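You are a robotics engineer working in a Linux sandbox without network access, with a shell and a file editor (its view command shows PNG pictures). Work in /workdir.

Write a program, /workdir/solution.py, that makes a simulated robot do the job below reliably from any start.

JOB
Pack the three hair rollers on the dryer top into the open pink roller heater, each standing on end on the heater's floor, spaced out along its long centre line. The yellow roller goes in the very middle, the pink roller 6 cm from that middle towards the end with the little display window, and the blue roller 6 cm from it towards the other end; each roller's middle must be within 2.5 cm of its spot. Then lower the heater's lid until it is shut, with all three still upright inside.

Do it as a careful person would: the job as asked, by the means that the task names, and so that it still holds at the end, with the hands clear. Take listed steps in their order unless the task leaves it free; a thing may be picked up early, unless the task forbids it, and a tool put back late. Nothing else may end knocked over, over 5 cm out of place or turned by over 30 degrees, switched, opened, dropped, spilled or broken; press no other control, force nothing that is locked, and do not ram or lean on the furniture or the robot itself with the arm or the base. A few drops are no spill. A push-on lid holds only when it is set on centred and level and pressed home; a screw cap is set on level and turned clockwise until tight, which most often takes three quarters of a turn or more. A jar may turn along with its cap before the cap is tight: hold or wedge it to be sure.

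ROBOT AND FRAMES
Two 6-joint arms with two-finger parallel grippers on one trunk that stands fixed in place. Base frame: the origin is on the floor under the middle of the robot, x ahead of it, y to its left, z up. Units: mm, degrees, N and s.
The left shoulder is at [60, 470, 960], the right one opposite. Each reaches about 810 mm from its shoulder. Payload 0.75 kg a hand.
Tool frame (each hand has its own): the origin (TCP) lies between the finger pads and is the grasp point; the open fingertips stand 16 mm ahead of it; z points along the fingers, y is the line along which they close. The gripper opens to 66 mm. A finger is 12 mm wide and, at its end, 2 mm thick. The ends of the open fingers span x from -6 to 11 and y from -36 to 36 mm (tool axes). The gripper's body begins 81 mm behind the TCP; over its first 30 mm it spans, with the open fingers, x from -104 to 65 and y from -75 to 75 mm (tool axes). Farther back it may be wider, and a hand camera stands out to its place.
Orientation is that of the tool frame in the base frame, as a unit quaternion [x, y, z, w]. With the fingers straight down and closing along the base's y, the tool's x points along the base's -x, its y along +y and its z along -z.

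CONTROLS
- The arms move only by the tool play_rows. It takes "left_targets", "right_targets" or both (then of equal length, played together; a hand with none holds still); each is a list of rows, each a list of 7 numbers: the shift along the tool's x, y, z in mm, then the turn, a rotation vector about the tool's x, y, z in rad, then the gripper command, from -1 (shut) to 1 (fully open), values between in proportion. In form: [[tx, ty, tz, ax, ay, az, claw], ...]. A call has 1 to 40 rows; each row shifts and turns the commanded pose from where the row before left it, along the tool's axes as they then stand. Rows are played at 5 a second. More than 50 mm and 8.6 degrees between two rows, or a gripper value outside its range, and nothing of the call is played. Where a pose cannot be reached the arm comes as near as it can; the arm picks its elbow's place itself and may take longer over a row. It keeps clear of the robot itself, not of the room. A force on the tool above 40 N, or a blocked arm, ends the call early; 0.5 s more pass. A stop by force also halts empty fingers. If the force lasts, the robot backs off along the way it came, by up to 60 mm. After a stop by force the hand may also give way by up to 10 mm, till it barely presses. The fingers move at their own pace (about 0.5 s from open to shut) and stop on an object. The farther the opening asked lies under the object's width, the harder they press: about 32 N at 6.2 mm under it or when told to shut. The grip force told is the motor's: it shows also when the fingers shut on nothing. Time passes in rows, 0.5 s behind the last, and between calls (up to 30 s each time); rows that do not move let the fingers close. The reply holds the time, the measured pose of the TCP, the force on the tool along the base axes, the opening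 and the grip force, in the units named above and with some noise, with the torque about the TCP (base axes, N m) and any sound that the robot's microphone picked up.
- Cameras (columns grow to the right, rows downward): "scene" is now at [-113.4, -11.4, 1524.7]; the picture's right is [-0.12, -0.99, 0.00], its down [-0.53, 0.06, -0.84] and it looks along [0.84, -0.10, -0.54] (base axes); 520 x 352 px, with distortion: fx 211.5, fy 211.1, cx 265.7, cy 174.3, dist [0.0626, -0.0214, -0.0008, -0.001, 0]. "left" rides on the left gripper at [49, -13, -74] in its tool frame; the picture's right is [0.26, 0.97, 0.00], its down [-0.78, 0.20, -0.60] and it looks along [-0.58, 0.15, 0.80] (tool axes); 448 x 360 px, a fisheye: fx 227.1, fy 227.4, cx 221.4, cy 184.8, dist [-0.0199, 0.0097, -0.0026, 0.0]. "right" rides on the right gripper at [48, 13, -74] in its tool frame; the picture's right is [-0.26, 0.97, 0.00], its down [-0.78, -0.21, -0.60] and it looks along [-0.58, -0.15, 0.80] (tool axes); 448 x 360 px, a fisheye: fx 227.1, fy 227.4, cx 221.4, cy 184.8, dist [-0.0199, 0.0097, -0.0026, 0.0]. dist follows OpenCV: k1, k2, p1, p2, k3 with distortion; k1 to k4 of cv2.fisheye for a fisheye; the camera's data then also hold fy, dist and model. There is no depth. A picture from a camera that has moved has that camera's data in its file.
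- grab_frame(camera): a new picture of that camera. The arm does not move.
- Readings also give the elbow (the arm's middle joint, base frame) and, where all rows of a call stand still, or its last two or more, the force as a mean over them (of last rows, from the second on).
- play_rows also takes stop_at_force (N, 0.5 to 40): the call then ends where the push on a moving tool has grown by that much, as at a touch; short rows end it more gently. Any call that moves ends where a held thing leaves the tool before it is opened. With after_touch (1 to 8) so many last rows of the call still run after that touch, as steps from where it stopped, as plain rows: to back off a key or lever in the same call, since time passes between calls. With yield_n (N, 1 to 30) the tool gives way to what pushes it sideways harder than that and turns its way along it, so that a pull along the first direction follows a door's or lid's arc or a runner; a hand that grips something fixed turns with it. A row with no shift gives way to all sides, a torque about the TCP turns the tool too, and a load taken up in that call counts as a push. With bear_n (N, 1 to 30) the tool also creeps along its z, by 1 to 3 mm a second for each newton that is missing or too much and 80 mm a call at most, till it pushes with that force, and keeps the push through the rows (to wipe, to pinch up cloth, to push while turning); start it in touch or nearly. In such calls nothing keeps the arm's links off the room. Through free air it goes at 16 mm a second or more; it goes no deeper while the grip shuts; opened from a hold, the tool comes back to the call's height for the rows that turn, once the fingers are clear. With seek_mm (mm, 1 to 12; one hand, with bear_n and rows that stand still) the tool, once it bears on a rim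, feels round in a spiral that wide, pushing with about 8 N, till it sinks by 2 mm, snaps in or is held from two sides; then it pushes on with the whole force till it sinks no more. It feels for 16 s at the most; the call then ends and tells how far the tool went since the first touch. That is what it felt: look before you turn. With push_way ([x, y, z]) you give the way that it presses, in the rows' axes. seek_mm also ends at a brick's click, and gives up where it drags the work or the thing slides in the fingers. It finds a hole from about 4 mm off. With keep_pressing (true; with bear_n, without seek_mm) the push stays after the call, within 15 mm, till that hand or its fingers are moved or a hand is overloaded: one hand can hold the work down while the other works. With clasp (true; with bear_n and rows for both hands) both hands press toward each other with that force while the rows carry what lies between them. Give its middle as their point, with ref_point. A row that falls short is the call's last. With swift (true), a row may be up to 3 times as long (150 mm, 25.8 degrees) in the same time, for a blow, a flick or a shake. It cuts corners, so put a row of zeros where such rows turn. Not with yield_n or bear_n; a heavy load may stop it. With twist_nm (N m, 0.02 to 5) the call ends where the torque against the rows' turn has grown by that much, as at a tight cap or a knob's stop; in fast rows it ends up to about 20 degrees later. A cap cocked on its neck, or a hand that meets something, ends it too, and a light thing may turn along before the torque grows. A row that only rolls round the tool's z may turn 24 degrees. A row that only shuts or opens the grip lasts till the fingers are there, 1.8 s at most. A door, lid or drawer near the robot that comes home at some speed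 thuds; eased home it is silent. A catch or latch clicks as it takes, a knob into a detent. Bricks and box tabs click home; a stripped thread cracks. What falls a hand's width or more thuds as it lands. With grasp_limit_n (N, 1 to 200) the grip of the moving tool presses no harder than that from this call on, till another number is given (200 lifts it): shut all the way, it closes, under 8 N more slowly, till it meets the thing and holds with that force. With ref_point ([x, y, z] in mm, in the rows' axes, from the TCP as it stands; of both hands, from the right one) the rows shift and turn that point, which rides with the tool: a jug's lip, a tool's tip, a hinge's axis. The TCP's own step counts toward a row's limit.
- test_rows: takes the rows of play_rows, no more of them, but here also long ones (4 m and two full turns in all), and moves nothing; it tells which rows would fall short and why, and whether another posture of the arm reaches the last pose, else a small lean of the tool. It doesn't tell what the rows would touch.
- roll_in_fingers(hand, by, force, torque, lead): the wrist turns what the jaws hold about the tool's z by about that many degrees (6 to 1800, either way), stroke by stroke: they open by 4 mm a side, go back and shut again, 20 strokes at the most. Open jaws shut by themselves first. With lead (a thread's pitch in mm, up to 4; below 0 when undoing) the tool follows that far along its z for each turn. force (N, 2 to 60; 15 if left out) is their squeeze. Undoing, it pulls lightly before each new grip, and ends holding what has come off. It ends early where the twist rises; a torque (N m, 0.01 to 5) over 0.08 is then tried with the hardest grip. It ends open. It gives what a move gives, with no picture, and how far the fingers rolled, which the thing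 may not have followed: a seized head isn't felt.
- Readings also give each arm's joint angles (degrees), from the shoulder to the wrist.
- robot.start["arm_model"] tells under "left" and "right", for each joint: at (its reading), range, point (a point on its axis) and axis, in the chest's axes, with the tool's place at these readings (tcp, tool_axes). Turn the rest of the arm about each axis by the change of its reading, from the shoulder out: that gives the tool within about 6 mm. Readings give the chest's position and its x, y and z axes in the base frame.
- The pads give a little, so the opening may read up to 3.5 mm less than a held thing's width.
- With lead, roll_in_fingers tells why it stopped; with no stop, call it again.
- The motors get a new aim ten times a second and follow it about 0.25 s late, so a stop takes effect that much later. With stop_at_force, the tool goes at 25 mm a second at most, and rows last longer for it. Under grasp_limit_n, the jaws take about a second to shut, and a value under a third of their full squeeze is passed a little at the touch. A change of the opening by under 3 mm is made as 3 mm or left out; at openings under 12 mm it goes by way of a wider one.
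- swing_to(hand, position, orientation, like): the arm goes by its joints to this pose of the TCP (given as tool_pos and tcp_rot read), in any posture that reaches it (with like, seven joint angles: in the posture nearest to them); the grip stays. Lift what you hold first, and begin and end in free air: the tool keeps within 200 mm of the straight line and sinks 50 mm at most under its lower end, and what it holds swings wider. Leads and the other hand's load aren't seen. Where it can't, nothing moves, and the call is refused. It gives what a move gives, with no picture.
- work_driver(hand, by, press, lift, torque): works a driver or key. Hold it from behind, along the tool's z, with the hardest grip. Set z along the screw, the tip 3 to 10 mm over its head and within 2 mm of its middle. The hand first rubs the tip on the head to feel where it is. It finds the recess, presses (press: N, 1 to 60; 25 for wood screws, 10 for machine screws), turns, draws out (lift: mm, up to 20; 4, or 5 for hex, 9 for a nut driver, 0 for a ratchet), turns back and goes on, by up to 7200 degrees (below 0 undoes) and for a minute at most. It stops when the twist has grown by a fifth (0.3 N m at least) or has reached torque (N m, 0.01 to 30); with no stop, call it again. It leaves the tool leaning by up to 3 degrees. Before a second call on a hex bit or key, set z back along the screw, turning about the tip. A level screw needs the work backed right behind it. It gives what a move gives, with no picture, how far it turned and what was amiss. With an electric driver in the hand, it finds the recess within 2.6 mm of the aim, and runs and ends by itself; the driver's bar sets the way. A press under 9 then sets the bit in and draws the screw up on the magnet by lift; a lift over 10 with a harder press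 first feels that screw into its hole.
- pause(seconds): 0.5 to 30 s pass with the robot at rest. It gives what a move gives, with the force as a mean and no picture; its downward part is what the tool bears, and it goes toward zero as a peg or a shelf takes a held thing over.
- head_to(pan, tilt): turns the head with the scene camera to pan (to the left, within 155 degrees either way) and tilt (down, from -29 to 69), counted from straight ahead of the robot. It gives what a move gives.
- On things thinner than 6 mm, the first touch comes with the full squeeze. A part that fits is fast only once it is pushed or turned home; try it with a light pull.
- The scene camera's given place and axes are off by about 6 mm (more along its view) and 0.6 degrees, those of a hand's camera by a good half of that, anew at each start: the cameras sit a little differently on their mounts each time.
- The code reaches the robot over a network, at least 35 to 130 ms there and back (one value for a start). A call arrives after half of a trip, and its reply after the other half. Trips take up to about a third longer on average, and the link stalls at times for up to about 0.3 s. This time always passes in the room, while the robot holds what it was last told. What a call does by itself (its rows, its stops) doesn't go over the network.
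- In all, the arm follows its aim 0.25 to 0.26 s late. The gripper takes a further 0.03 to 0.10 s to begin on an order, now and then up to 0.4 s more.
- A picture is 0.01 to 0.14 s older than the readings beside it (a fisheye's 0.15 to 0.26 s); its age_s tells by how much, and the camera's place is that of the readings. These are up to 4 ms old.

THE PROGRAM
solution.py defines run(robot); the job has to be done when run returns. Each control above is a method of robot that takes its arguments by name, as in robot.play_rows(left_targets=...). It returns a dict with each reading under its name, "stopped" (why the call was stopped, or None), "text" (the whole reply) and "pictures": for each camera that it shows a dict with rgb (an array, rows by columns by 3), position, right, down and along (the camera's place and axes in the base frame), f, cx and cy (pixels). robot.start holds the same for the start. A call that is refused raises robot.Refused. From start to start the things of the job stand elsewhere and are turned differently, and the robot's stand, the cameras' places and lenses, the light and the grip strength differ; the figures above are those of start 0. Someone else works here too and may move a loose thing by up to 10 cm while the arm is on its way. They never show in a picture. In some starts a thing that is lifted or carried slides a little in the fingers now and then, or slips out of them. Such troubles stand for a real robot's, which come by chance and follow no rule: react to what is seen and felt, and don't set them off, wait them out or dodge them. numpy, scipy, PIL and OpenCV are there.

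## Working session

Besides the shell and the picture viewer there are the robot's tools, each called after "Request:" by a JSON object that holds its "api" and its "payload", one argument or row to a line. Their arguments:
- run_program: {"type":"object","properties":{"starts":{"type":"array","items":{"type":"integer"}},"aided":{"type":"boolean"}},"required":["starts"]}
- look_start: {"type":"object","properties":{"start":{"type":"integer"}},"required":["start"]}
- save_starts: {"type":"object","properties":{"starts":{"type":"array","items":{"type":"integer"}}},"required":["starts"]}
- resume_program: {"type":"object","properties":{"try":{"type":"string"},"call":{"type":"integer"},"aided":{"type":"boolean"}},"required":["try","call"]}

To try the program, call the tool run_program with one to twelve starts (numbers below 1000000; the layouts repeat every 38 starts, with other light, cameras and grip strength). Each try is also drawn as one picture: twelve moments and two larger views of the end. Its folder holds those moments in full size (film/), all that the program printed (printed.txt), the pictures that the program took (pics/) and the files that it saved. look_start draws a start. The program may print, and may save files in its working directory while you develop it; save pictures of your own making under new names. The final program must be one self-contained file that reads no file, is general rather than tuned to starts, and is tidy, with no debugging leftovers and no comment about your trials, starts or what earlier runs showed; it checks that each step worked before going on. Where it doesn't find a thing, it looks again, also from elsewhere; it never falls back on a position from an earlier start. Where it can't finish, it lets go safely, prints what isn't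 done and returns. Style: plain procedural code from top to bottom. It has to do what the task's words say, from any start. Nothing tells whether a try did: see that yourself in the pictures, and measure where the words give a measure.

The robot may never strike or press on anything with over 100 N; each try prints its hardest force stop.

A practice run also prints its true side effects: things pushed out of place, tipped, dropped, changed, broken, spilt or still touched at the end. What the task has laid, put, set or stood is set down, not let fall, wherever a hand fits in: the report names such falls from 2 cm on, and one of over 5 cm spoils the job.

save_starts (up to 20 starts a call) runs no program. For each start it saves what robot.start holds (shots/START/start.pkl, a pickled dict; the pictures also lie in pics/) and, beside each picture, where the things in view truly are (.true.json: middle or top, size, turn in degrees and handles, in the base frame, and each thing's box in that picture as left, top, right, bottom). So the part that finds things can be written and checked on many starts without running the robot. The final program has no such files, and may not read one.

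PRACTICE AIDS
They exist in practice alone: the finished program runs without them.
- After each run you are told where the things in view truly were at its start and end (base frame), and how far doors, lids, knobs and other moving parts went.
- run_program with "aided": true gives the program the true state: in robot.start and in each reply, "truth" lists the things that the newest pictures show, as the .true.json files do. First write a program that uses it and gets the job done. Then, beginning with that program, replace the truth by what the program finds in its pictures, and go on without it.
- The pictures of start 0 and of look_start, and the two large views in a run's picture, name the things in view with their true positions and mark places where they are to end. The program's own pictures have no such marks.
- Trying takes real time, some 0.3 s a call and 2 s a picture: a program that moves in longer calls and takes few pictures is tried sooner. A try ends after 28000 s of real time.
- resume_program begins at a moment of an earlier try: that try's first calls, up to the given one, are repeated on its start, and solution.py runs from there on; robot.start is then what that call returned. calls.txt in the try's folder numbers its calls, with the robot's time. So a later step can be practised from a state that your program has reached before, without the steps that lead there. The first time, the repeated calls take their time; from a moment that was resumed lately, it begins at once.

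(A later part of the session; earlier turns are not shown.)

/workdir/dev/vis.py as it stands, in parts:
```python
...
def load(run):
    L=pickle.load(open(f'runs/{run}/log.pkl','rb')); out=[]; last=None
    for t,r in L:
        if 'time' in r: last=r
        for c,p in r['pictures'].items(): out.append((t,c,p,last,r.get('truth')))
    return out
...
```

View /workdir/tmp/b.png

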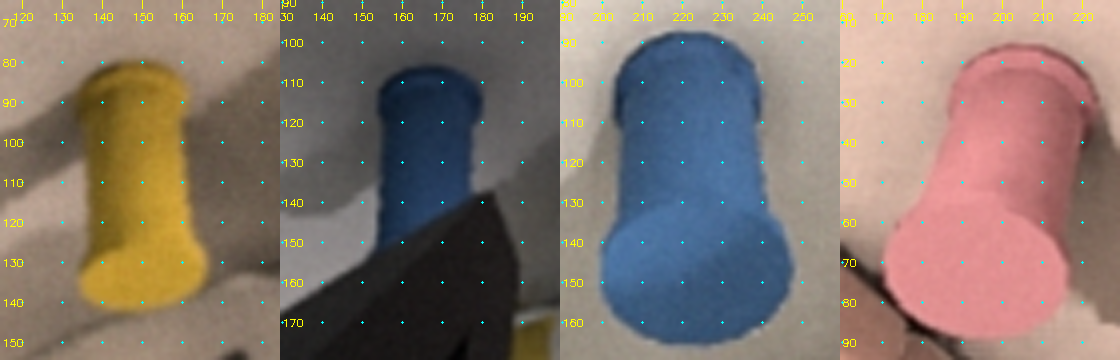

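```bash
cd /workdir; ls; ls dev tmp runs; cat dev/base.py; cat dev/geo.py
```

```text
dev
pics
runs
shots
solution.py
start0
tmp
dev:
ba.py
base.py
err.py
fing.py
fit.py
fric.py
geo.py
mont.py
t1.py
vis.py

runs:
002_start1
004_start0
005_start0
006_start1
006_start14
006_start20
006_start7
006_start8
006_start9

tmp:
D.pkl
D2.pkl
a.png
b.png
m.png
m0.png
m1.png
mount.pkl
q.pkl
z.png
import numpy as np, pickle, time
from scipy.spatial.transform import Rotation as Rot

def pose_of(r, hand):
    return np.array(r[hand + "_tool_pos"], float), Rot.from_quat(r[hand + "_tcp_rot"]).as_matrix()

def aim(az, lean, roll=0.0):
    a, l = np.radians(az), np.radians(lean)
    z = np.array([np.sin(l) * np.cos(a), np.sin(l) * np.sin(a), -np.cos(l)])
    y = np.array([-np.sin(a), np.cos(a), 0.0])
    return np.column_stack([np.cross(y, z), y, z]) @ Rot.from_rotvec([0, 0, np.radians(roll)]).as_matrix()

def rows_to(p0, R0, p1, R1, claw, step=30.0, turn=6.0):
    w = Rot.from_matrix(R0.T @ R1).as_rotvec()
    n = int(max(1, np.ceil(np.linalg.norm(p1 - p0) / step), np.ceil(np.degrees(np.linalg.norm(w)) / turn)))
    rows, R = [], R0
    for i in range(n):
        rows.append([*(R.T @ (p1 - p0) / n), *(w / n), claw])
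        R = R @ Rot.from_rotvec(w / n).as_matrix()
    return [[float(v) for v in r] for r in rows]

LOG = []
VERBOSE = False
CMD = {}
def go(robot, hand, p, R, claw=1.0, tag="", **kw):
    p = np.array(p, float)
    rows = rows_to(*CMD[hand], p, R, claw) + [[0, 0, 0, 0, 0, 0, claw]] * 2
    r = robot.play_rows(**{hand + "_targets": rows}, **kw)
    CMD[hand] = (p, R)
    r["cmd"] = (hand, p, R)
    q, Q = pose_of(r, hand)
    if VERBOSE: print(tag, hand, "t", r["time"], "err", np.round(q - p, 1), np.round(np.degrees(Rot.from_matrix(Q @ R.T).as_rotvec()), 1), "F", r[hand + "_contact_force"], "q", r[hand + "_joint angles"], r["stopped"], list(r["pictures"]))
    LOG.append((tag, r))
    return r
def snap(robot, cam, tag=""):
    r = robot.grab_frame(camera=cam)
    LOG.append((tag, r))
    return r
def dump():
    pickle.dump(LOG, open("log.pkl", "wb"))
import numpy as np
from scipy.spatial.transform import Rotation as Rot
def aim(az, lean):
    a, l = np.radians(az), np.radians(lean)
    z = np.array([np.sin(l) * np.cos(a), np.sin(l) * np.sin(a), -np.cos(l)])
    y = np.array([-np.sin(a), np.cos(a), 0.0])
    return np.column_stack([np.cross(y, z), y, z])
def ring(x0,x1,y0,y1,z,d=4.):
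    xs=np.linspace(x0,x1,int(abs(x1-x0)/d)+2); ys=np.linspace(y0,y1,int(abs(y1-y0)/d)+2)
    return [(x,y,z) for x in xs for y in (y0,y1)]+[(x,y,z) for x in (x0,x1) for y in ys[1:-1]]
def hand_points(gap):
    P=[]
    for z in np.arange(16,-78,-3.):
        x0=np.interp(-z,[-16,50,56],[-5.5,-29,-22]); x1=np.interp(-z,[-16,36,48,56],[6,19,27,20]); y1=np.interp(-z,[-16,42,56],[2,25,28])
        for s in (-1,1): P+=ring(x0,x1,s*gap/2,s*(gap/2+y1),z)
    for z in (-78,-90,-105): P+=ring(-24,24,-75,75,z,8)
    for z in (-66,-78,-90): P+=ring(24,65,-26,26,z,8)
    for z in (-90,-105,-120,-135): P+=ring(-104,-24,-21,21,z,8)
    for z in np.arange(-110,-230,-15): P+=ring(-28,32,-30,30,z,10)
    return np.array(P)
def box_d(P,lo,hi):
    q=np.maximum(np.array(lo)-P,P-np.array(hi)); return np.linalg.norm(np.maximum(q,0),axis=-1)+np.minimum(q.max(-1),0)
def heater_d(P,lid=100):
    # frame: tub centre on the dryer top
    o=np.maximum(np.abs(P[...,0])-55,np.abs(P[...,1])-100)
    d=np.minimum.reduce([box_d(P,(-55,-100,0),(-51,100,89)),box_d(P,(51,-100,0),(55,100,89)),box_d(P,(-55,-100,0),(55,-96,89)),box_d(P,(-55,96,0),(55,100,89)),box_d(P,(-95,-100,0),(-51,100,43))])
    a=np.radians(lid); u=np.array([-np.cos(a),0,np.sin(a)]); n=np.array([np.sin(a),0,np.cos(a)])
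    Q=P-[55,0,94]; L=np.stack([Q@u,Q[...,1],Q@n],-1)
    return np.minimum(d,np.minimum(box_d(L,(0,-100,-4),(110,100,4)),box_d(L,(110,-25,-4),(126,25,4))))
def ik(side,p,R):
    # side +1 left, -1 right; returns (q1,q2,q3,q4,q5,q6) physical, reach
    w=p-200*R[:,2]-np.array([60,470*side,960.]); az=np.arctan2(w[1],w[0]); r=np.hypot(w[0],w[1]); d=np.hypot(r,w[2])
    L1,L2=305.9,300.
    if d>L1+L2: return None,d
    e=np.arccos((d*d-L1*L1-L2*L2)/(2*L1*L2)); t=np.arctan2(r,w[2]); u=t-np.arctan2(L2*np.sin(e),L1+L2*np.cos(e))
    f=u+e
    fx=np.array([np.sin(f)*np.cos(az),np.sin(f)*np.sin(az),np.cos(f)]); fy=np.array([-np.sin(az),np.cos(az),0]); fz=np.cross(fx,fy)
    z=R[:,2]; q5=np.arccos(z@fx); q4=np.arctan2(z@fy,-z@fz)
    py=np.cos(q4)*fy+np.sin(q4)*fz
    q6=np.arctan2(np.cross(py,R[:,1])@z,py@R[:,1])
    return np.degrees([az,u-np.radians(11.31),e+np.radians(11.31),q4,q5,q6]),d
```

```bash
cd /workdir; cat dev/fit.py; cat dev/vis.py; cat dev/fing.py; cat dev/mont.py
```

```text
import numpy as np, cv2
from scipy.spatial.transform import Rotation as Rot
from scipy.ndimage import map_coordinates
from vis import project, rays, pose_of, in_tool
PAR=dict(tx0=-55,tx1=55,ty=100,tz0=5,tz1=89,rv=7,rt=1.5,rb=3, lx0=-95,ly=100,lz0=5,lz1=37,lr=5,
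  l0=0,l1=110,lw=100,ln0=-3,ln1=3,tab1=126,tabw=25,tn0=-3,tn1=3,dx=-76,dy=62,dhx=10,dhy=24,dz=37.5,br=13,bz=39,ix=51,iy=96)
def boxes(q,angle=100):
    a=np.radians(angle); L=np.array([[-np.cos(a),0,np.sin(a)],[0,1,0],[np.sin(a),0,np.cos(a)]]).T; I=np.eye(3); o=np.zeros(3); pv=np.array([55,0,94.])
    return [(o,I,np.array([q['tx0'],-q['ty'],q['tz0']]),np.array([q['tx1'],q['ty'],q['tz1']])),
            (o,I,np.array([q['lx0'],-q['ly'],q['lz0']]),np.array([-50,q['ly'],q['lz1']])),
            (pv,L,np.array([q['l0'],-q['lw'],q['ln0']]),np.array([q['l1'],q['lw'],q['ln1']])),
            (pv,L,np.array([105,-q['tabw'],q['tn0']]),np.array([q['tab1'],q['tabw'],q['tn1']]))]
NS={0:(14,28,10),1:(5,28,3),2:(14,24,0),3:(2,7,0)}
def edges(q,angle=100):
    rows=[]
    for b,(o,M,lo,hi) in enumerate(boxes(q,angle)):
        for ax in range(3):
            i,j=[k for k in range(3) if k!=ax]; n=NS[b][ax]
            if n==0: continue
            for si in (0,1):
                for sj in (0,1):
                    r=(q['rv'] if ax==2 else q['rt'] if sj else q['rb']) if b==0 else q['lr'] if b==1 else 1.
                    n1=np.eye(3)[i]*(2*si-1); n2=np.eye(3)[j]*(2*sj-1)
                    m=(7,7,4,6)[b]
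                    for s in np.linspace(lo[ax]+m,hi[ax]-m,n):
                        p=np.zeros(3); p[ax]=s; p[i]=(lo,hi)[si][i]; p[j]=(lo,hi)[sj][j]
                        rows.append([*(o+M@(p-r*(n1+n2))),*M[:,ax],*(M@n1),*(M@n2),r,b])
    for ax,n in ((0,3),(1,8)):
        h=(q['dhx'],q['dhy']); 
        for sg in (-1,1):
            for s in np.linspace(-h[ax]+3,h[ax]-3,n):
                p=np.array([q['dx'],q['dy'],q['dz']],float); p[ax]+=s; p[1-ax]+=sg*h[1-ax]; nn=-sg*np.eye(3)[1-ax]
                rows.append([*p,*np.eye(3)[ax],*nn,*nn,0,-1])
    for t in np.linspace(0,2*np.pi,14,endpoint=False):
        nn=np.array([np.cos(t),np.sin(t),0]); rows.append([*([-76,-75,q['bz']]+q['br']*nn),-nn[1],nn[0],0,*-nn,*-nn,0,-2])
    return np.array(rows)
def hits(C,D,box):
    o,M,lo,hi=box; c=(C-o)@M; d=D@M; d=np.where(np.abs(d)<1e-9,1e-9,d)
    a,b=(lo-c)/d,(hi-c)/d; t0,t1=np.minimum(a,b).max(-1),np.maximum(a,b).min(-1)
    return np.where((t0<t1)&(t1>0),t0,np.inf)
def contour(E,B,C,f=227):
    A,T,n1,n2,r,b=E[:,:3],E[:,3:6],E[:,6:9],E[:,9:12],E[:,12],E[:,13]
    v=A-C; dist=np.linalg.norm(v,axis=1); v=v/dist[:,None]
    m=np.cross(T,v); m/=np.linalg.norm(m,axis=1)[:,None]+1e-9; m*=np.sign((m*(n1+n2)).sum(1))[:,None]
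    P=A+r[:,None]*m
    ok=np.where(b>=0,(v*n1).sum(1)*(v*n2).sum(1)<0,v[:,2]<-0.3)
    for off in (0,4):
        D=P+m*(off*dist/f)[:,None]-C
        for k,box in enumerate(B):
            t=hits(C,D,box)
            ok&=np.where(b>=0,(b==k)|np.isinf(t)|((off==0)&(t>0.97)),(k==1)|(t>0.97))
    return P,m,ok
def moved(cam,x,pivot):
    R=Rot.from_rotvec(x[3:]).as_matrix(); c=dict(cam)
    c['position']=pivot+R@(cam['position']-pivot)+x[:3]
    for k in ('right','down','along'): c[k]=R@cam[k]
    return c
FING=np.array([(x,y,z) for x0,x1,y1,z in ((-6,6,2,17),(-24,19,22,-34),(-29,27,26,-46),(-27,26,28,-57),(-22,22,28,-72)) for x in np.linspace(x0,x1,4) for y in (0,y1)],float)
def finger_mask(ct,gap,shape):
    m=np.zeros(shape,np.uint8)
    for s in (-1,1):
        uv=project(ct,(FING+[0,gap/2,0])*[1,s,1]); cv2.fillConvexPoly(m,cv2.convexHull(uv.round().astype(np.int32)),1)
    return m
def white(rgb,sel):
    px=rgb[sel].astype(float)+2; px=px[(px.max(1)<250)&(px.min(1)>70)]
    c=np.log(px[:,[0,2]]/px[:,[1]]); m=np.median(c,0)
    for s in (0.1,0.06,0.04,0.04):
        w=np.exp(-((c-m)**2).sum(1)/(2*s*s)); m=(c*w[:,None]).sum(0)/w.sum()
    return np.array([np.exp(m[0]),1,np.exp(m[1])])
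def prep(cam,ct,gap):
    rgb=cam['rgb']; h,w=rgb.shape[:2]; uv=np.stack(np.meshgrid(np.arange(w),np.arange(h)),-1); D=rays(cam,uv); C=cam['position']
    fm=cv2.dilate(finger_mask(ct,gap,(h,w)),np.ones((19,19),np.uint8))>0
    lum=cv2.GaussianBlur(rgb.astype(np.float32).mean(2),(0,0),1.5)
    valid=~fm&(cv2.erode((lum>22).astype(np.uint8),np.ones((7,7),np.uint8))>0)
    t=-C[2]/np.minimum(D[...,2],-1e-3); G=C+D*t[...,None]
    table=valid&(G[...,0]>-150)&(G[...,0]<250)&(np.abs(G[...,1])<300)&np.isinf(hits(C,D,(np.zeros(3),np.eye(3),np.array([-105,-110,0]),np.array([70,110,100]))))
    wb=white(rgb,table); im=rgb/wb
    pink=(im[...,0]+0.5*im[...,2]-1.5*im[...,1]).astype(np.float32)/(cv2.GaussianBlur(im[...,1].astype(np.float32),(0,0),4)+15)
    return np.clip(pink,-0.08,0.35),valid,wb
def samp(img,uv): return map_coordinates(img,[uv[...,1],uv[...,0]],order=1,cval=0)
def match(cam,E,B,img,valid,rng):
    P,m,ok=contour(E,B,cam['position'],cam['f']); uv=project(cam,P)
    t=project(cam,P+E[:,3:6])-uv; n=np.stack([-t[:,1],t[:,0]],1); tl=np.linalg.norm(n,axis=1); n/=tl[:,None]+1e-9
    n*=np.sign((n*(project(cam,P+m)-uv)).sum(1))[:,None]
    ok&=samp(valid.astype(np.float32),uv)>0.9
    idx=np.flatnonzero(ok); uv,n=uv[idx],n[idx]
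    s=np.arange(-rng-1,rng+1.01,0.5); tt=np.stack([-n[:,1],n[:,0]],1)
    pos=uv[:,None]+n[:,None]*s[None,:,None]
    prof=sum(samp(img,pos+k*tt[:,None]) for k in (-2,0,2))/3; v=samp(valid.astype(np.float32),pos)>0.9
    g=(prof[:,:-4]-prof[:,4:])*(v[:,:-4]&v[:,4:]); s=s[2:-2]
    k=np.argmax(g*np.exp(-0.5*(s/rng)**2),1); k=np.clip(k,1,len(s)-2); r=np.arange(len(k))
    a,b,c=g[r,k-1],g[r,k],g[r,k+1]; d=s[k]+0.5*np.clip(0.5*(a-c)/np.minimum(a-2*b+c,-1e-6),-1,1)
    return idx,P[idx],uv+n*d[:,None],n,np.clip((b-0.015)/0.05,0,1),d
def fit(cam,pivot,pink,valid,q=PAR,st=8.,sr=0.07):
    E,B=edges(q),boxes(q)
    sm=cv2.GaussianBlur(pink*valid,(0,0),2.5)/(cv2.GaussianBlur(valid.astype(np.float32),(0,0),2.5)+1e-3)
    gx,gy=cv2.Sobel(sm,-1,1,0)/8*valid,cv2.Sobel(sm,-1,0,1)/8*valid
    P,m,ok=contour(E,B,cam['position']); P,m=P[ok],m[ok]
    cands=[]
    M=np.array([cam['right'],cam['down'],cam['along']])
    for roll in (-4,0,4):
        for a in np.arange(-9,9.1,1):
            for b in np.arange(-9,9.1,1):
                w=np.radians([a,b,roll])@M; c=moved(cam,np.r_[0,0,0,w],cam['position']); uv=project(c,P); n=project(c,P+m)-uv; n/=np.linalg.norm(n,axis=1)[:,None]
                cands.append((np.clip(-(samp(gx,uv)*n[:,0]+samp(gy,uv)*n[:,1]),-0.01,0.025).sum(),w))
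    w=max(cands,key=lambda c:c[0])[1]
    R=Rot.from_rotvec(w).as_matrix(); x=np.r_[-(R@(cam['position']-pivot)+pivot-cam['position']),w]
    W0=np.diag([1/st]*3+[1/sr]*3); eps=np.array([.1]*3+[1e-3]*3)
    for rng,sig in ((14,6),(10,4),(8,3),(6,2),(4,1.5),(3,1),(3,1),(3,.8)):
        img=sm if rng>8 else cv2.GaussianBlur(pink,(0,0),0.8)
        idx,P,tg,n,wt,d=match(moved(cam,x,pivot),E,B,img,valid,rng)
        for it in range(3):
            f=lambda x:((project(moved(cam,x,pivot),P)-tg)*n).sum(1)
            r=f(x); J=np.stack([(f(x+np.eye(6)[k]*eps[k])-r)/eps[k] for k in range(6)],1)
            ww=wt/(1+(r/sig)**2)**2/(sig*2)**2
            Hs=J.T@(J*ww[:,None])+W0@W0; x=x-np.linalg.solve(Hs,J.T@(ww*r)+W0@W0@x)
    r=f(x); good=(wt>0.3)&(np.abs(r)<1.5)
    return x,np.linalg.inv(Hs),good.sum(),len(idx),(idx,P,tg,n,wt,r)
def dataset(runs):
    from vis import load
    out=[]
    for run in runs:
        P=load(run); H=None
        for t,c,p,r,tr in P:
            for th in tr or []:
                if th['name']=='roller heater lid': H=np.array(th['pivot'])-[55,0,94]
        for t,c,p,r,tr in P:
            if c=='scene' or t in('d_right',): continue
            cam=dict(p); cam['position']=p['position']-H; tcp,R=pose_of(r,c)
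            out.append(dict(run=run,hand=c,cam=cam,ct=in_tool(p,r,c),gap=r[c+'_finger_gap'],tcp=tcp-H,R=R,H=H,q=r[c+'_joint angles']))
    return out
import numpy as np, cv2, pickle
from scipy.spatial.transform import Rotation as Rot
def load(run):
    L=pickle.load(open(f'runs/{run}/log.pkl','rb')); out=[]; last=None
    for t,r in L:
        if 'time' in r: last=r
        for c,p in r['pictures'].items(): out.append((t,c,p,last,r.get('truth')))
    return out
def grid(img, x0,y0,x1,y1, s, gamma=1.0, step=20):
    a=(255*(img[y0:y1,x0:x1]/255.)**gamma).astype(np.uint8)
    a=cv2.resize(a,None,fx=s,fy=s,interpolation=cv2.INTER_CUBIC)
    for x in range((x0+step-1)//step*step,x1,step):
        X=int((x-x0+.5)*s); cv2.line(a,(X,0),(X,8),(255,255,0),1); cv2.putText(a,str(x),(X-10,20),0,.35,(255,255,0),1)
        for y in range((y0+step-1)//step*step,y1,step):
            Y=int((y-y0+.5)*s); cv2.circle(a,(X,Y),1,(0,255,255),-1)
    for y in range((y0+step-1)//step*step,y1,step):
        Y=int((y-y0+.5)*s); cv2.putText(a,str(y),(2,Y+4),0,.35,(255,255,0),1)
    return a
def project(p, P):
    P=np.asarray(P,float); M=np.array([p['right'],p['down'],p['along']])
    c=(P-p['position'])@M.T; k=p['dist']
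    if p['model']=='fisheye':
        r=np.hypot(c[...,0],c[...,1]); t=np.arctan2(r,c[...,2]); t2=t*t
        s=t*(1+t2*(k[0]+t2*(k[1]+t2*(k[2]+t2*k[3]))))/np.maximum(r,1e-9)
        x,y=c[...,0]*s,c[...,1]*s
    else:
        a,b=c[...,0]/c[...,2],c[...,1]/c[...,2]; r2=a*a+b*b; s=1+r2*(k[0]+r2*(k[1]+r2*k[4]))
        x=a*s+2*k[2]*a*b+k[3]*(r2+2*a*a); y=b*s+k[2]*(r2+2*b*b)+2*k[3]*a*b
    return np.stack([p['f']*x+p['cx'],p['fy']*y+p['cy']],-1)
def rays(p, uv):
    uv=np.asarray(uv,float); x=(uv[...,0]-p['cx'])/p['f']; y=(uv[...,1]-p['cy'])/p['fy']; k=p['dist']
    if p['model']=='fisheye':
        d=np.hypot(x,y); t=d.copy()
        for _ in range(6):
            t2=t*t; t=d/(1+t2*(k[0]+t2*(k[1]+t2*(k[2]+t2*k[3]))))
        s=np.sin(t)/np.maximum(d,1e-9); c=np.stack([x*s,y*s,np.cos(t)],-1)
    else:
        a,b=x.copy(),y.copy()
        for _ in range(8):
            r2=a*a+b*b; s=1+r2*(k[0]+r2*(k[1]+r2*k[4]))
            a,b=(x-2*k[2]*a*b-k[3]*(r2+2*a*a))/s,(y-k[2]*(r2+2*b*b)-2*k[3]*a*b)/s
        c=np.stack([a,b,np.ones_like(a)],-1); c/=np.linalg.norm(c,axis=-1,keepdims=True)
    return c@np.array([p['right'],p['down'],p['along']])
def pose_of(r, hand):
    return np.array(r[hand + "_tool_pos"], float), Rot.from_quat(r[hand + "_tcp_rot"]).as_matrix()
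def in_tool(p, r, hand):
    t,R=pose_of(r,hand); q=dict(p); q['position']=R.T@(p['position']-t)
    for k in ('right','down','along'): q[k]=R.T@p[k]
    return q
import sys; sys.path.insert(0,'dev')
from fit import *; import pickle
from mont import mont
np.set_printoptions(precision=1,suppress=True,linewidth=200)
S=[]
for s in range(38):
    d=pickle.load(open(f'shots/{s}/start.pkl','rb'))
    for h in ('left','right'): S.append((s,h,in_tool(d['pictures'][h],d,h),d[h+'_finger_gap']))
D=pickle.load(open('tmp/D2.pkl','rb'))
for d in D: S.append((int(d['run'].split('start')[1]),d['hand'],d['ct'],d['gap']))
# lines: lower outer edge, upper inner edge ; (x,y) at z=14 and z=-26
th=np.array([6.5,2.5,16,20, -5.5,0.5,-18,4.])
Z0,Z1=14,-26; ts=np.linspace(0.05,1,12)
def model(th,gap):
    P=[];T=[];I=[]
    for s in (-1,1):
        for k in (0,1):
            a=np.array([th[4*k],s*(gap/2+th[4*k+1]),Z0]); b=np.array([th[4*k+2],s*(gap/2+th[4*k+3]),Z1])
            for t in ts: P.append(a+t*(b-a)); T.append((b-a)/50); I.append([-2,s*(gap/2+10),-20])
    return np.array(P),np.array(T),np.array(I)
def meas(cam,gap,L,th,rng):
    P,T,I=model(th,gap); uv=project(cam,P); t=project(cam,P+T)-uv; n=np.stack([-t[:,1],t[:,0]],1); n/=np.linalg.norm(n,axis=1)[:,None]
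    n*=np.sign((n*(uv-project(cam,I))).sum(1))[:,None]
    s=np.arange(-rng-1,rng+1.01,0.5); prof=samp(L,uv[:,None]+n[:,None]*s[None,:,None]); g=(prof[:,4:]-prof[:,:-4])/(0.5*prof[:,4:]+0.5*prof[:,:-4]+60); s=s[2:-2]
    k=np.clip(np.argmax(g,1),1,len(s)-2); r=np.arange(len(k)); a,b,c=g[r,k-1],g[r,k],g[r,k+1]; d=s[k]+0.5*np.clip(0.5*(a-c)/np.minimum(a-2*b+c,-1e-6),-1,1)
    return uv+n*d[:,None],n,np.clip((b-0.1)/0.15,0,1)
keys=sorted({(s,h) for s,h,_,_ in S}); X={k:np.zeros(6) for k in keys}
Ls=[cv2.GaussianBlur(c['rgb'].astype(np.float32).mean(2),(0,0),0.8) for _,_,c,_ in S]
eps=np.array([.05]*3+[1e-3]*3); W=np.diag([1/2.5**2]*3+[1/np.radians(.25)**2]*3); th0=th.copy()
for it,(rng,sig) in enumerate([(25,10),(20,6),(12,4),(8,3),(5,2),(4,1),(3,1),(3,.7),(3,.7),(3,.7)]):
    A={k:W.copy() for k in keys}; B={k:np.zeros((6,8)) for k in keys}; G={k:W@X[k] for k in keys}; SS=np.eye(8)/9; bb=(th-th0)/9; res=[]
    for (s,h,c,gap),L in zip(S,Ls):
        if gap<20: continue
        k=(s,h); x=X[k]; tg,n,wt=meas(moved(c,x,c['position']),gap,L,th,rng)
        f=lambda x,th:((project(moved(c,x,c['position']),model(th,gap)[0])-tg)*n).sum(1)
        r=f(x,th); J=np.stack([(f(x+np.eye(6)[i]*eps[i],th)-r)/eps[i] for i in range(6)],1); K=np.stack([(f(x,th+np.eye(8)[i]*.05)-r)/.05 for i in range(8)],1)
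        w=wt/(1+(r/sig)**2)**2/(2*sig)**2
        A[k]+=J.T@(J*w[:,None]); B[k]+=J.T@(K*w[:,None]); G[k]+=J.T@(w*r); SS+=K.T@(K*w[:,None]); bb+=K.T@(w*r); res.append(r[wt>.3])
    for k in keys: Ai=np.linalg.inv(A[k]); SS-=B[k].T@Ai@B[k]; bb-=B[k].T@Ai@G[k]
    dth=-np.linalg.solve(SS,bb); th=th+dth
    for k in keys: X[k]=X[k]-np.linalg.solve(A[k],G[k]+B[k]@dth)
    res=np.concatenate(res); print(it,np.median(np.abs(res)).round(2),np.mean(np.abs(res)<1).round(2),th)
XX=np.array([X[k] for k in keys]); print('mean',XX.mean(0)[:3],'sd',XX.std(0)[:3],np.degrees(XX.std(0)[3:]),'max',np.abs(XX).max(0)[:3])
for s in (0,1,14,20,7,8,9):
    for h in ('right','left'): print(s,h,X[s,h][:3],np.sqrt(np.diag(np.linalg.inv(A[s,h])))[:3],end=' | ')
    print()
pickle.dump(X,open('tmp/mount.pkl','wb'))
ims=[]
for s,h,c,gap in [S[i] for i in (0,3,15,18,90,120)]:
    im=cv2.resize((255*(c['rgb']/255.)**.6).astype(np.uint8)[100:280,60:360],None,fx=2,fy=2,interpolation=cv2.INTER_CUBIC); cc=moved(c,X[s,h],c['position'])
    for u in project(cc,model(th,gap)[0]): cv2.circle(im,tuple(((u-[60,100]+.5)*2).astype(int)),1,(0,255,0),-1)
    for u in project(cc,[(x,sg*(gap/2+1),z) for x in (-5.5,5.5) for sg in (-1,1) for z in (16,)]): cv2.circle(im,tuple(((u-[60,100]+.5)*2).astype(int)),1,(255,0,0),-1)
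    ims.append(im)
mont(ims,'tmp/a.png',3,1)
import sys
from PIL import Image
def mont(files, out, cols=3, scale=1.0):
    ims=[Image.open(f).convert('RGB') if isinstance(f,str) else Image.fromarray(f) for f in files]
    ims=[i.resize((int(i.width*scale),int(i.height*scale)),Image.BICUBIC) for i in ims]
    w=max(i.width for i in ims); h=max(i.height for i in ims)
    W=Image.new('RGB',(w*min(cols,len(ims)),h*((len(ims)+cols-1)//cols)))
    for k,i in enumerate(ims): W.paste(i,((k%cols)*w,(k//cols)*h))
    W.save(out)
if __name__=='__main__':
    mont(sys.argv[3:], 'tmp/m.png', int(sys.argv[1]), float(sys.argv[2]))
```

```bash
cd /workdir; cat dev/ba.py; cat dev/fric.py | head -60; cat solution.py | tail -50; python3 -c "
import pickle,json
d=pickle.load(open('shots/0/start.pkl','rb'))
print([k for k in d]); print(json.dumps(d['arm_model'])[:2500])
print(open('shots/0/pics/000_scene.true.json').read()[:3000])
"
```

```text
import sys; sys.path.insert(0,'dev')
from fit import *; import pickle
np.set_printoptions(precision=1,suppress=True,linewidth=200)
D=pickle.load(open('tmp/D.pkl','rb'))
q=dict(PAR); keys=[k for k in q if k not in('ix','iy','ty','tx1')]
eps=np.array([.1]*3+[1e-3]*3); W0=np.diag([1/8]*3+[1/.07]*3)
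for it in range(10):
    E,B=edges(q),boxes(q); Es=[]
    for k in keys:
        q2=dict(q); q2[k]+=0.1; Es.append(edges(q2))
    S=np.eye(len(keys))/3**2; bb=np.array([(q[k]-PAR[k]) for k in keys])/3**2; keep=[]; res=[]
    for d in D:
        x=d['x']; cam=moved(d['cam'],x,d['tcp'])
        idx,P,tg,n,wt,_=match(cam,E,B,cv2.GaussianBlur(d['pink'],(0,0),0.8),d['valid'],5 if it<4 else 3)
        f=lambda x,P:((project(moved(d['cam'],x,d['tcp']),P)-tg)*n).sum(1)
        r=f(x,P); J=np.stack([(f(x+np.eye(6)[k]*eps[k],P)-r)/eps[k] for k in range(6)],1)
        K=np.stack([(f(x,contour(e[idx],[],cam['position'])[0])-r)/0.1 for e in Es],1)
        sig=2 if it<4 else 0.8
        w=wt/(1+(r/sig)**2)**2/1.5**2
        A=J.T@(J*w[:,None])+W0@W0; Bm=J.T@(K*w[:,None]); g=J.T@(w*r)+W0@W0@x; Ai=np.linalg.inv(A)
        S+=K.T@(K*w[:,None])-Bm.T@Ai@Bm; bb+=K.T@(w*r)-Bm.T@Ai@g; keep.append((Ai,Bm,g)); res.append(r[wt>.3]); d['cov']=Ai
    dq=-np.linalg.solve(S,bb)
    for k,v in zip(keys,dq): q[k]+=v
    for d,(Ai,Bm,g) in zip(D,keep): d['x']=d['x']-Ai@(g+Bm@dq)
    res=np.concatenate(res); print(it,np.median(np.abs(res)),np.mean(np.abs(res)<1))
print({k:round(float(v),1) for k,v in q.items()}); print(dict(zip(keys,np.sqrt(np.diag(np.linalg.inv(S))).round(1).tolist())))
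pickle.dump(D,open('tmp/D2.pkl','wb')); pickle.dump(q,open('tmp/q.pkl','wb'))
for d in D[:54]:
    x=d['x']; R=d['R']; print(d['run'][4:],d['hand'][0],d['tcp'].round(),'base',x[:3],np.degrees(x[3:]),'tool',R.T@x[:3],np.degrees(R.T@x[3:]),'sd %.1f'%np.sqrt(np.trace(d['cov'][:3,:3])))
import sys; sys.path.insert(0,'dev')
from geo import *; import pickle
from vis import pose_of
import matplotlib; matplotlib.use('Agg'); import matplotlib.pyplot as plt
CMD = {}
def go(robot, hand, p, R, claw=1.0, tag="", **kw):
    p = np.array(p, float)
    rows = rows_to(*CMD[hand], p, R, claw) + [[0, 0, 0, 0, 0, 0, claw]] * 2
    r = robot.play_rows(**{hand + "_targets": rows}, **kw)
    CMD[hand] = (p, R)
    r["cmd"] = (hand, p, R)
    q, Q = pose_of(r, hand)
    if VERBOSE: print(tag, hand, "t", r["time"], "err", np.round(q - p, 1), np.round(np.degrees(Rot.from_matrix(Q @ R.T).as_rotvec()), 1), "F", r[hand + "_contact_force"], "q", r[hand + "_joint angles"], r["stopped"], list(r["pictures"]))
    LOG.append((tag, r))
    return r
def snap(robot, cam, tag=""):
    r = robot.grab_frame(camera=cam)
    LOG.append((tag, r))
    return r
def dump():
    pickle.dump(LOG, open("log.pkl", "wb"))
def reach(hand, p, R):
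    return np.linalg.norm(p - 200 * R[:, 2] - [60, 470 if hand == "left" else -470, 960])
def run(robot):
    s = robot.start
    for h in ("left", "right"):
        CMD[h] = pose_of(s, h)
    lid = [t for t in s["truth"] if t["name"] == "roller heater lid"][0]
    H = np.array(lid["pivot"]) - [55, 0, 94]
    rng = np.random.default_rng(int(s["pictures"]["scene"]["f"] * 10))
    try:
        for hand, m in (("right", 1), ("left", -1)):
            home = CMD[hand]
            last = None
            for x, y, z, az, lean in ((-160, -150, 260, 40, 20), (-90, -60, 190, 20, 30), (-60, -30, 160, 10, 30), (-80, -40, 170, -10, 30), (-80, 20, 170, 30, 32),
                                      (-30, -40, 190, 30, 22), (-120, -100, 150, 45, 40), (-100, -200, 150, 45, 35), (0, -200, 150, 70, 40), (-70, -60, 170, 20, 30)):
                p, R = H + [x, y * m, z], aim(az * m, lean)
                if reach(hand, p, R) > 600:
                    continue
                go(robot, hand, p, R, claw=0, tag="view")
                snap(robot, hand, "view")
                last = (p, R)
            if last:
                p, R = last
                for d in [(0, 0, 4)] * 3 + [(0, 0, -4)] * 7 + [(0, 0, 4)] * 4:
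                    p = p + d
                    go(robot, hand, p, R, claw=0, tag="step")
                for i in range(10):
                    q = last[0] + rng.uniform(-12, 12, 3) - [10, 10 * m, 0]
                    go(robot, hand, q, R, claw=0, tag="rand")
            go(robot, hand, H + [-160, -150 * m, 260], aim(40 * m, 20), tag="out")
            go(robot, hand, *home, tag="home")
    finally:
        dump()
['stopped', 'text', 'time', 'left_tool_pos', 'left_tcp_rot', 'left_contact_force', 'left_moment', 'left_finger_gap', 'left_grip_force', 'left_joint angles', 'left_elbow', 'right_tool_pos', 'right_tcp_rot', 'right_contact_force', 'right_moment', 'right_finger_gap', 'right_grip_force', 'right_joint angles', 'right_elbow', 'chest position', 'chest axes', 'head pan, tilt', 'pictures', 'arm_model']
{"left": {"at": [0.14, -19.27, 0.0, 90.93, -0.1, 108.86, 0.12], "range": [[-175.0, 175.0], [-104.0, 70.0], [0.0, 0.0], [2.0, 178.0], [-175.0, 175.0], [-105.0, 126.0], [-175.0, 175.0]], "point": [[60.0, 470.0, -48.1], [60.0, 470.0, 0.0], [60.0, 470.0, 0.0], [17.2, 470.1, 302.8], [207.1, 469.6, 365.8], [302.0, 469.4, 397.2], [301.0, 469.6, 292.5]], "axis": [[0.0, 0.0, -1.0], [0.0025, 1.0, 0.0], [0.0, 0.0, 0.0], [0.0025, 1.0, 0.0], [-0.9492, 0.0024, -0.3146], [0.002, 1.0, 0.0017], [0.0092, -0.0017, 1.0]], "slides": [false, false, false, false, false, false, false], "tcp": [300.2, 469.7, 197.5], "tool_axes": [[-1.0, -0.0009, 0.0084], [-0.0009, 1.0, 0.0017], [-0.0084, 0.0017, -1.0]]}, "right": {"at": [0.0, -19.26, 0.0, 91.01, 0.08, 108.88, 0.12], "range": [[-175.0, 175.0], [-104.0, 70.0], [0.0, 0.0], [2.0, 178.0], [-175.0, 175.0], [-105.0, 126.0], [-175.0, 175.0]], "point": [[60.0, -470.0, -48.0], [60.0, -470.0, 0.0], [60.0, -470.0, 0.0], [17.3, -470.0, 302.9], [207.2, -470.0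, 365.5], [302.2, -470.0, 396.8], [301.0, -469.8, 292.1]], "axis": [[0.0, 0.0, 1.0], [-0.0001, 1.0, 0.0], [0.0, 0.0, 0.0], [-0.0001, 1.0, 0.0], [0.9497, 0.0001, 0.3132], [-0.0005, 1.0, 0.0013], [-0.011, 0.0013, -0.9999]], "slides": [false, false, false, false, false, false, false], "tcp": [300.0, -469.7, 197.1], "tool_axes": [[-0.9999, 0.0024, 0.0102], [0.0024, 1.0, 0.0013], [-0.0102, 0.0013, -0.9999]]}}
{"time_s": 0.0, "things": [{"name": "hair roller", "centre": [421.0, 104.0, 945.0], "size": [32.0, 30.0, 60.0], "yaw": 24.0, "tilt": 0, "foot_top_z": [915.0, 975.0], "box": [212, 226, 223, 246]}, {"name": "hair roller", "centre": [414.0, -295.0, 945.0], "size": [32.0, 30.0, 60.0], "yaw": -48.0, "tilt": 0, "foot_top_z": [915.0, 975.0], "box": [323, 219, 334, 236]}, {"name": "roller heater lid", "centre": [606.0, -110.0, 1067.0], "handles": [[617.0, -110.0, 1127.0]], "moves": "turns", "axis": [0.0, 1.0, 0.0], "pivot": [595.0, -110.0, 1009.0], "now": 100.0, "shut_open": [0.0, 100.0], "box": [245, 159, 296, 190]}, {"name": "roller heater start button", "centre": [464.0, -185.0, 955.0], "handles": [[464.0, -185.0, 958.0]], "moves": "slides", "axis": [0.0, 0.0, -1.0], "now": -0.0, "shut_open": [0.0, 3.0], "box": [293, 216, 298, 221]}, {"name": "washer lid", "centre": [620.0, 602.0, 910.0], "handles": [[376.0, 602.0, 920.0]], "moves": "turns", "axis": [0.0, 1.0, 0.0], "pivot": [850.0, 950.0, 916.0], "now": -0.0, "shut_open": [0.0, 100.0], "box": [-2, 179, 186, 277]}]}
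```

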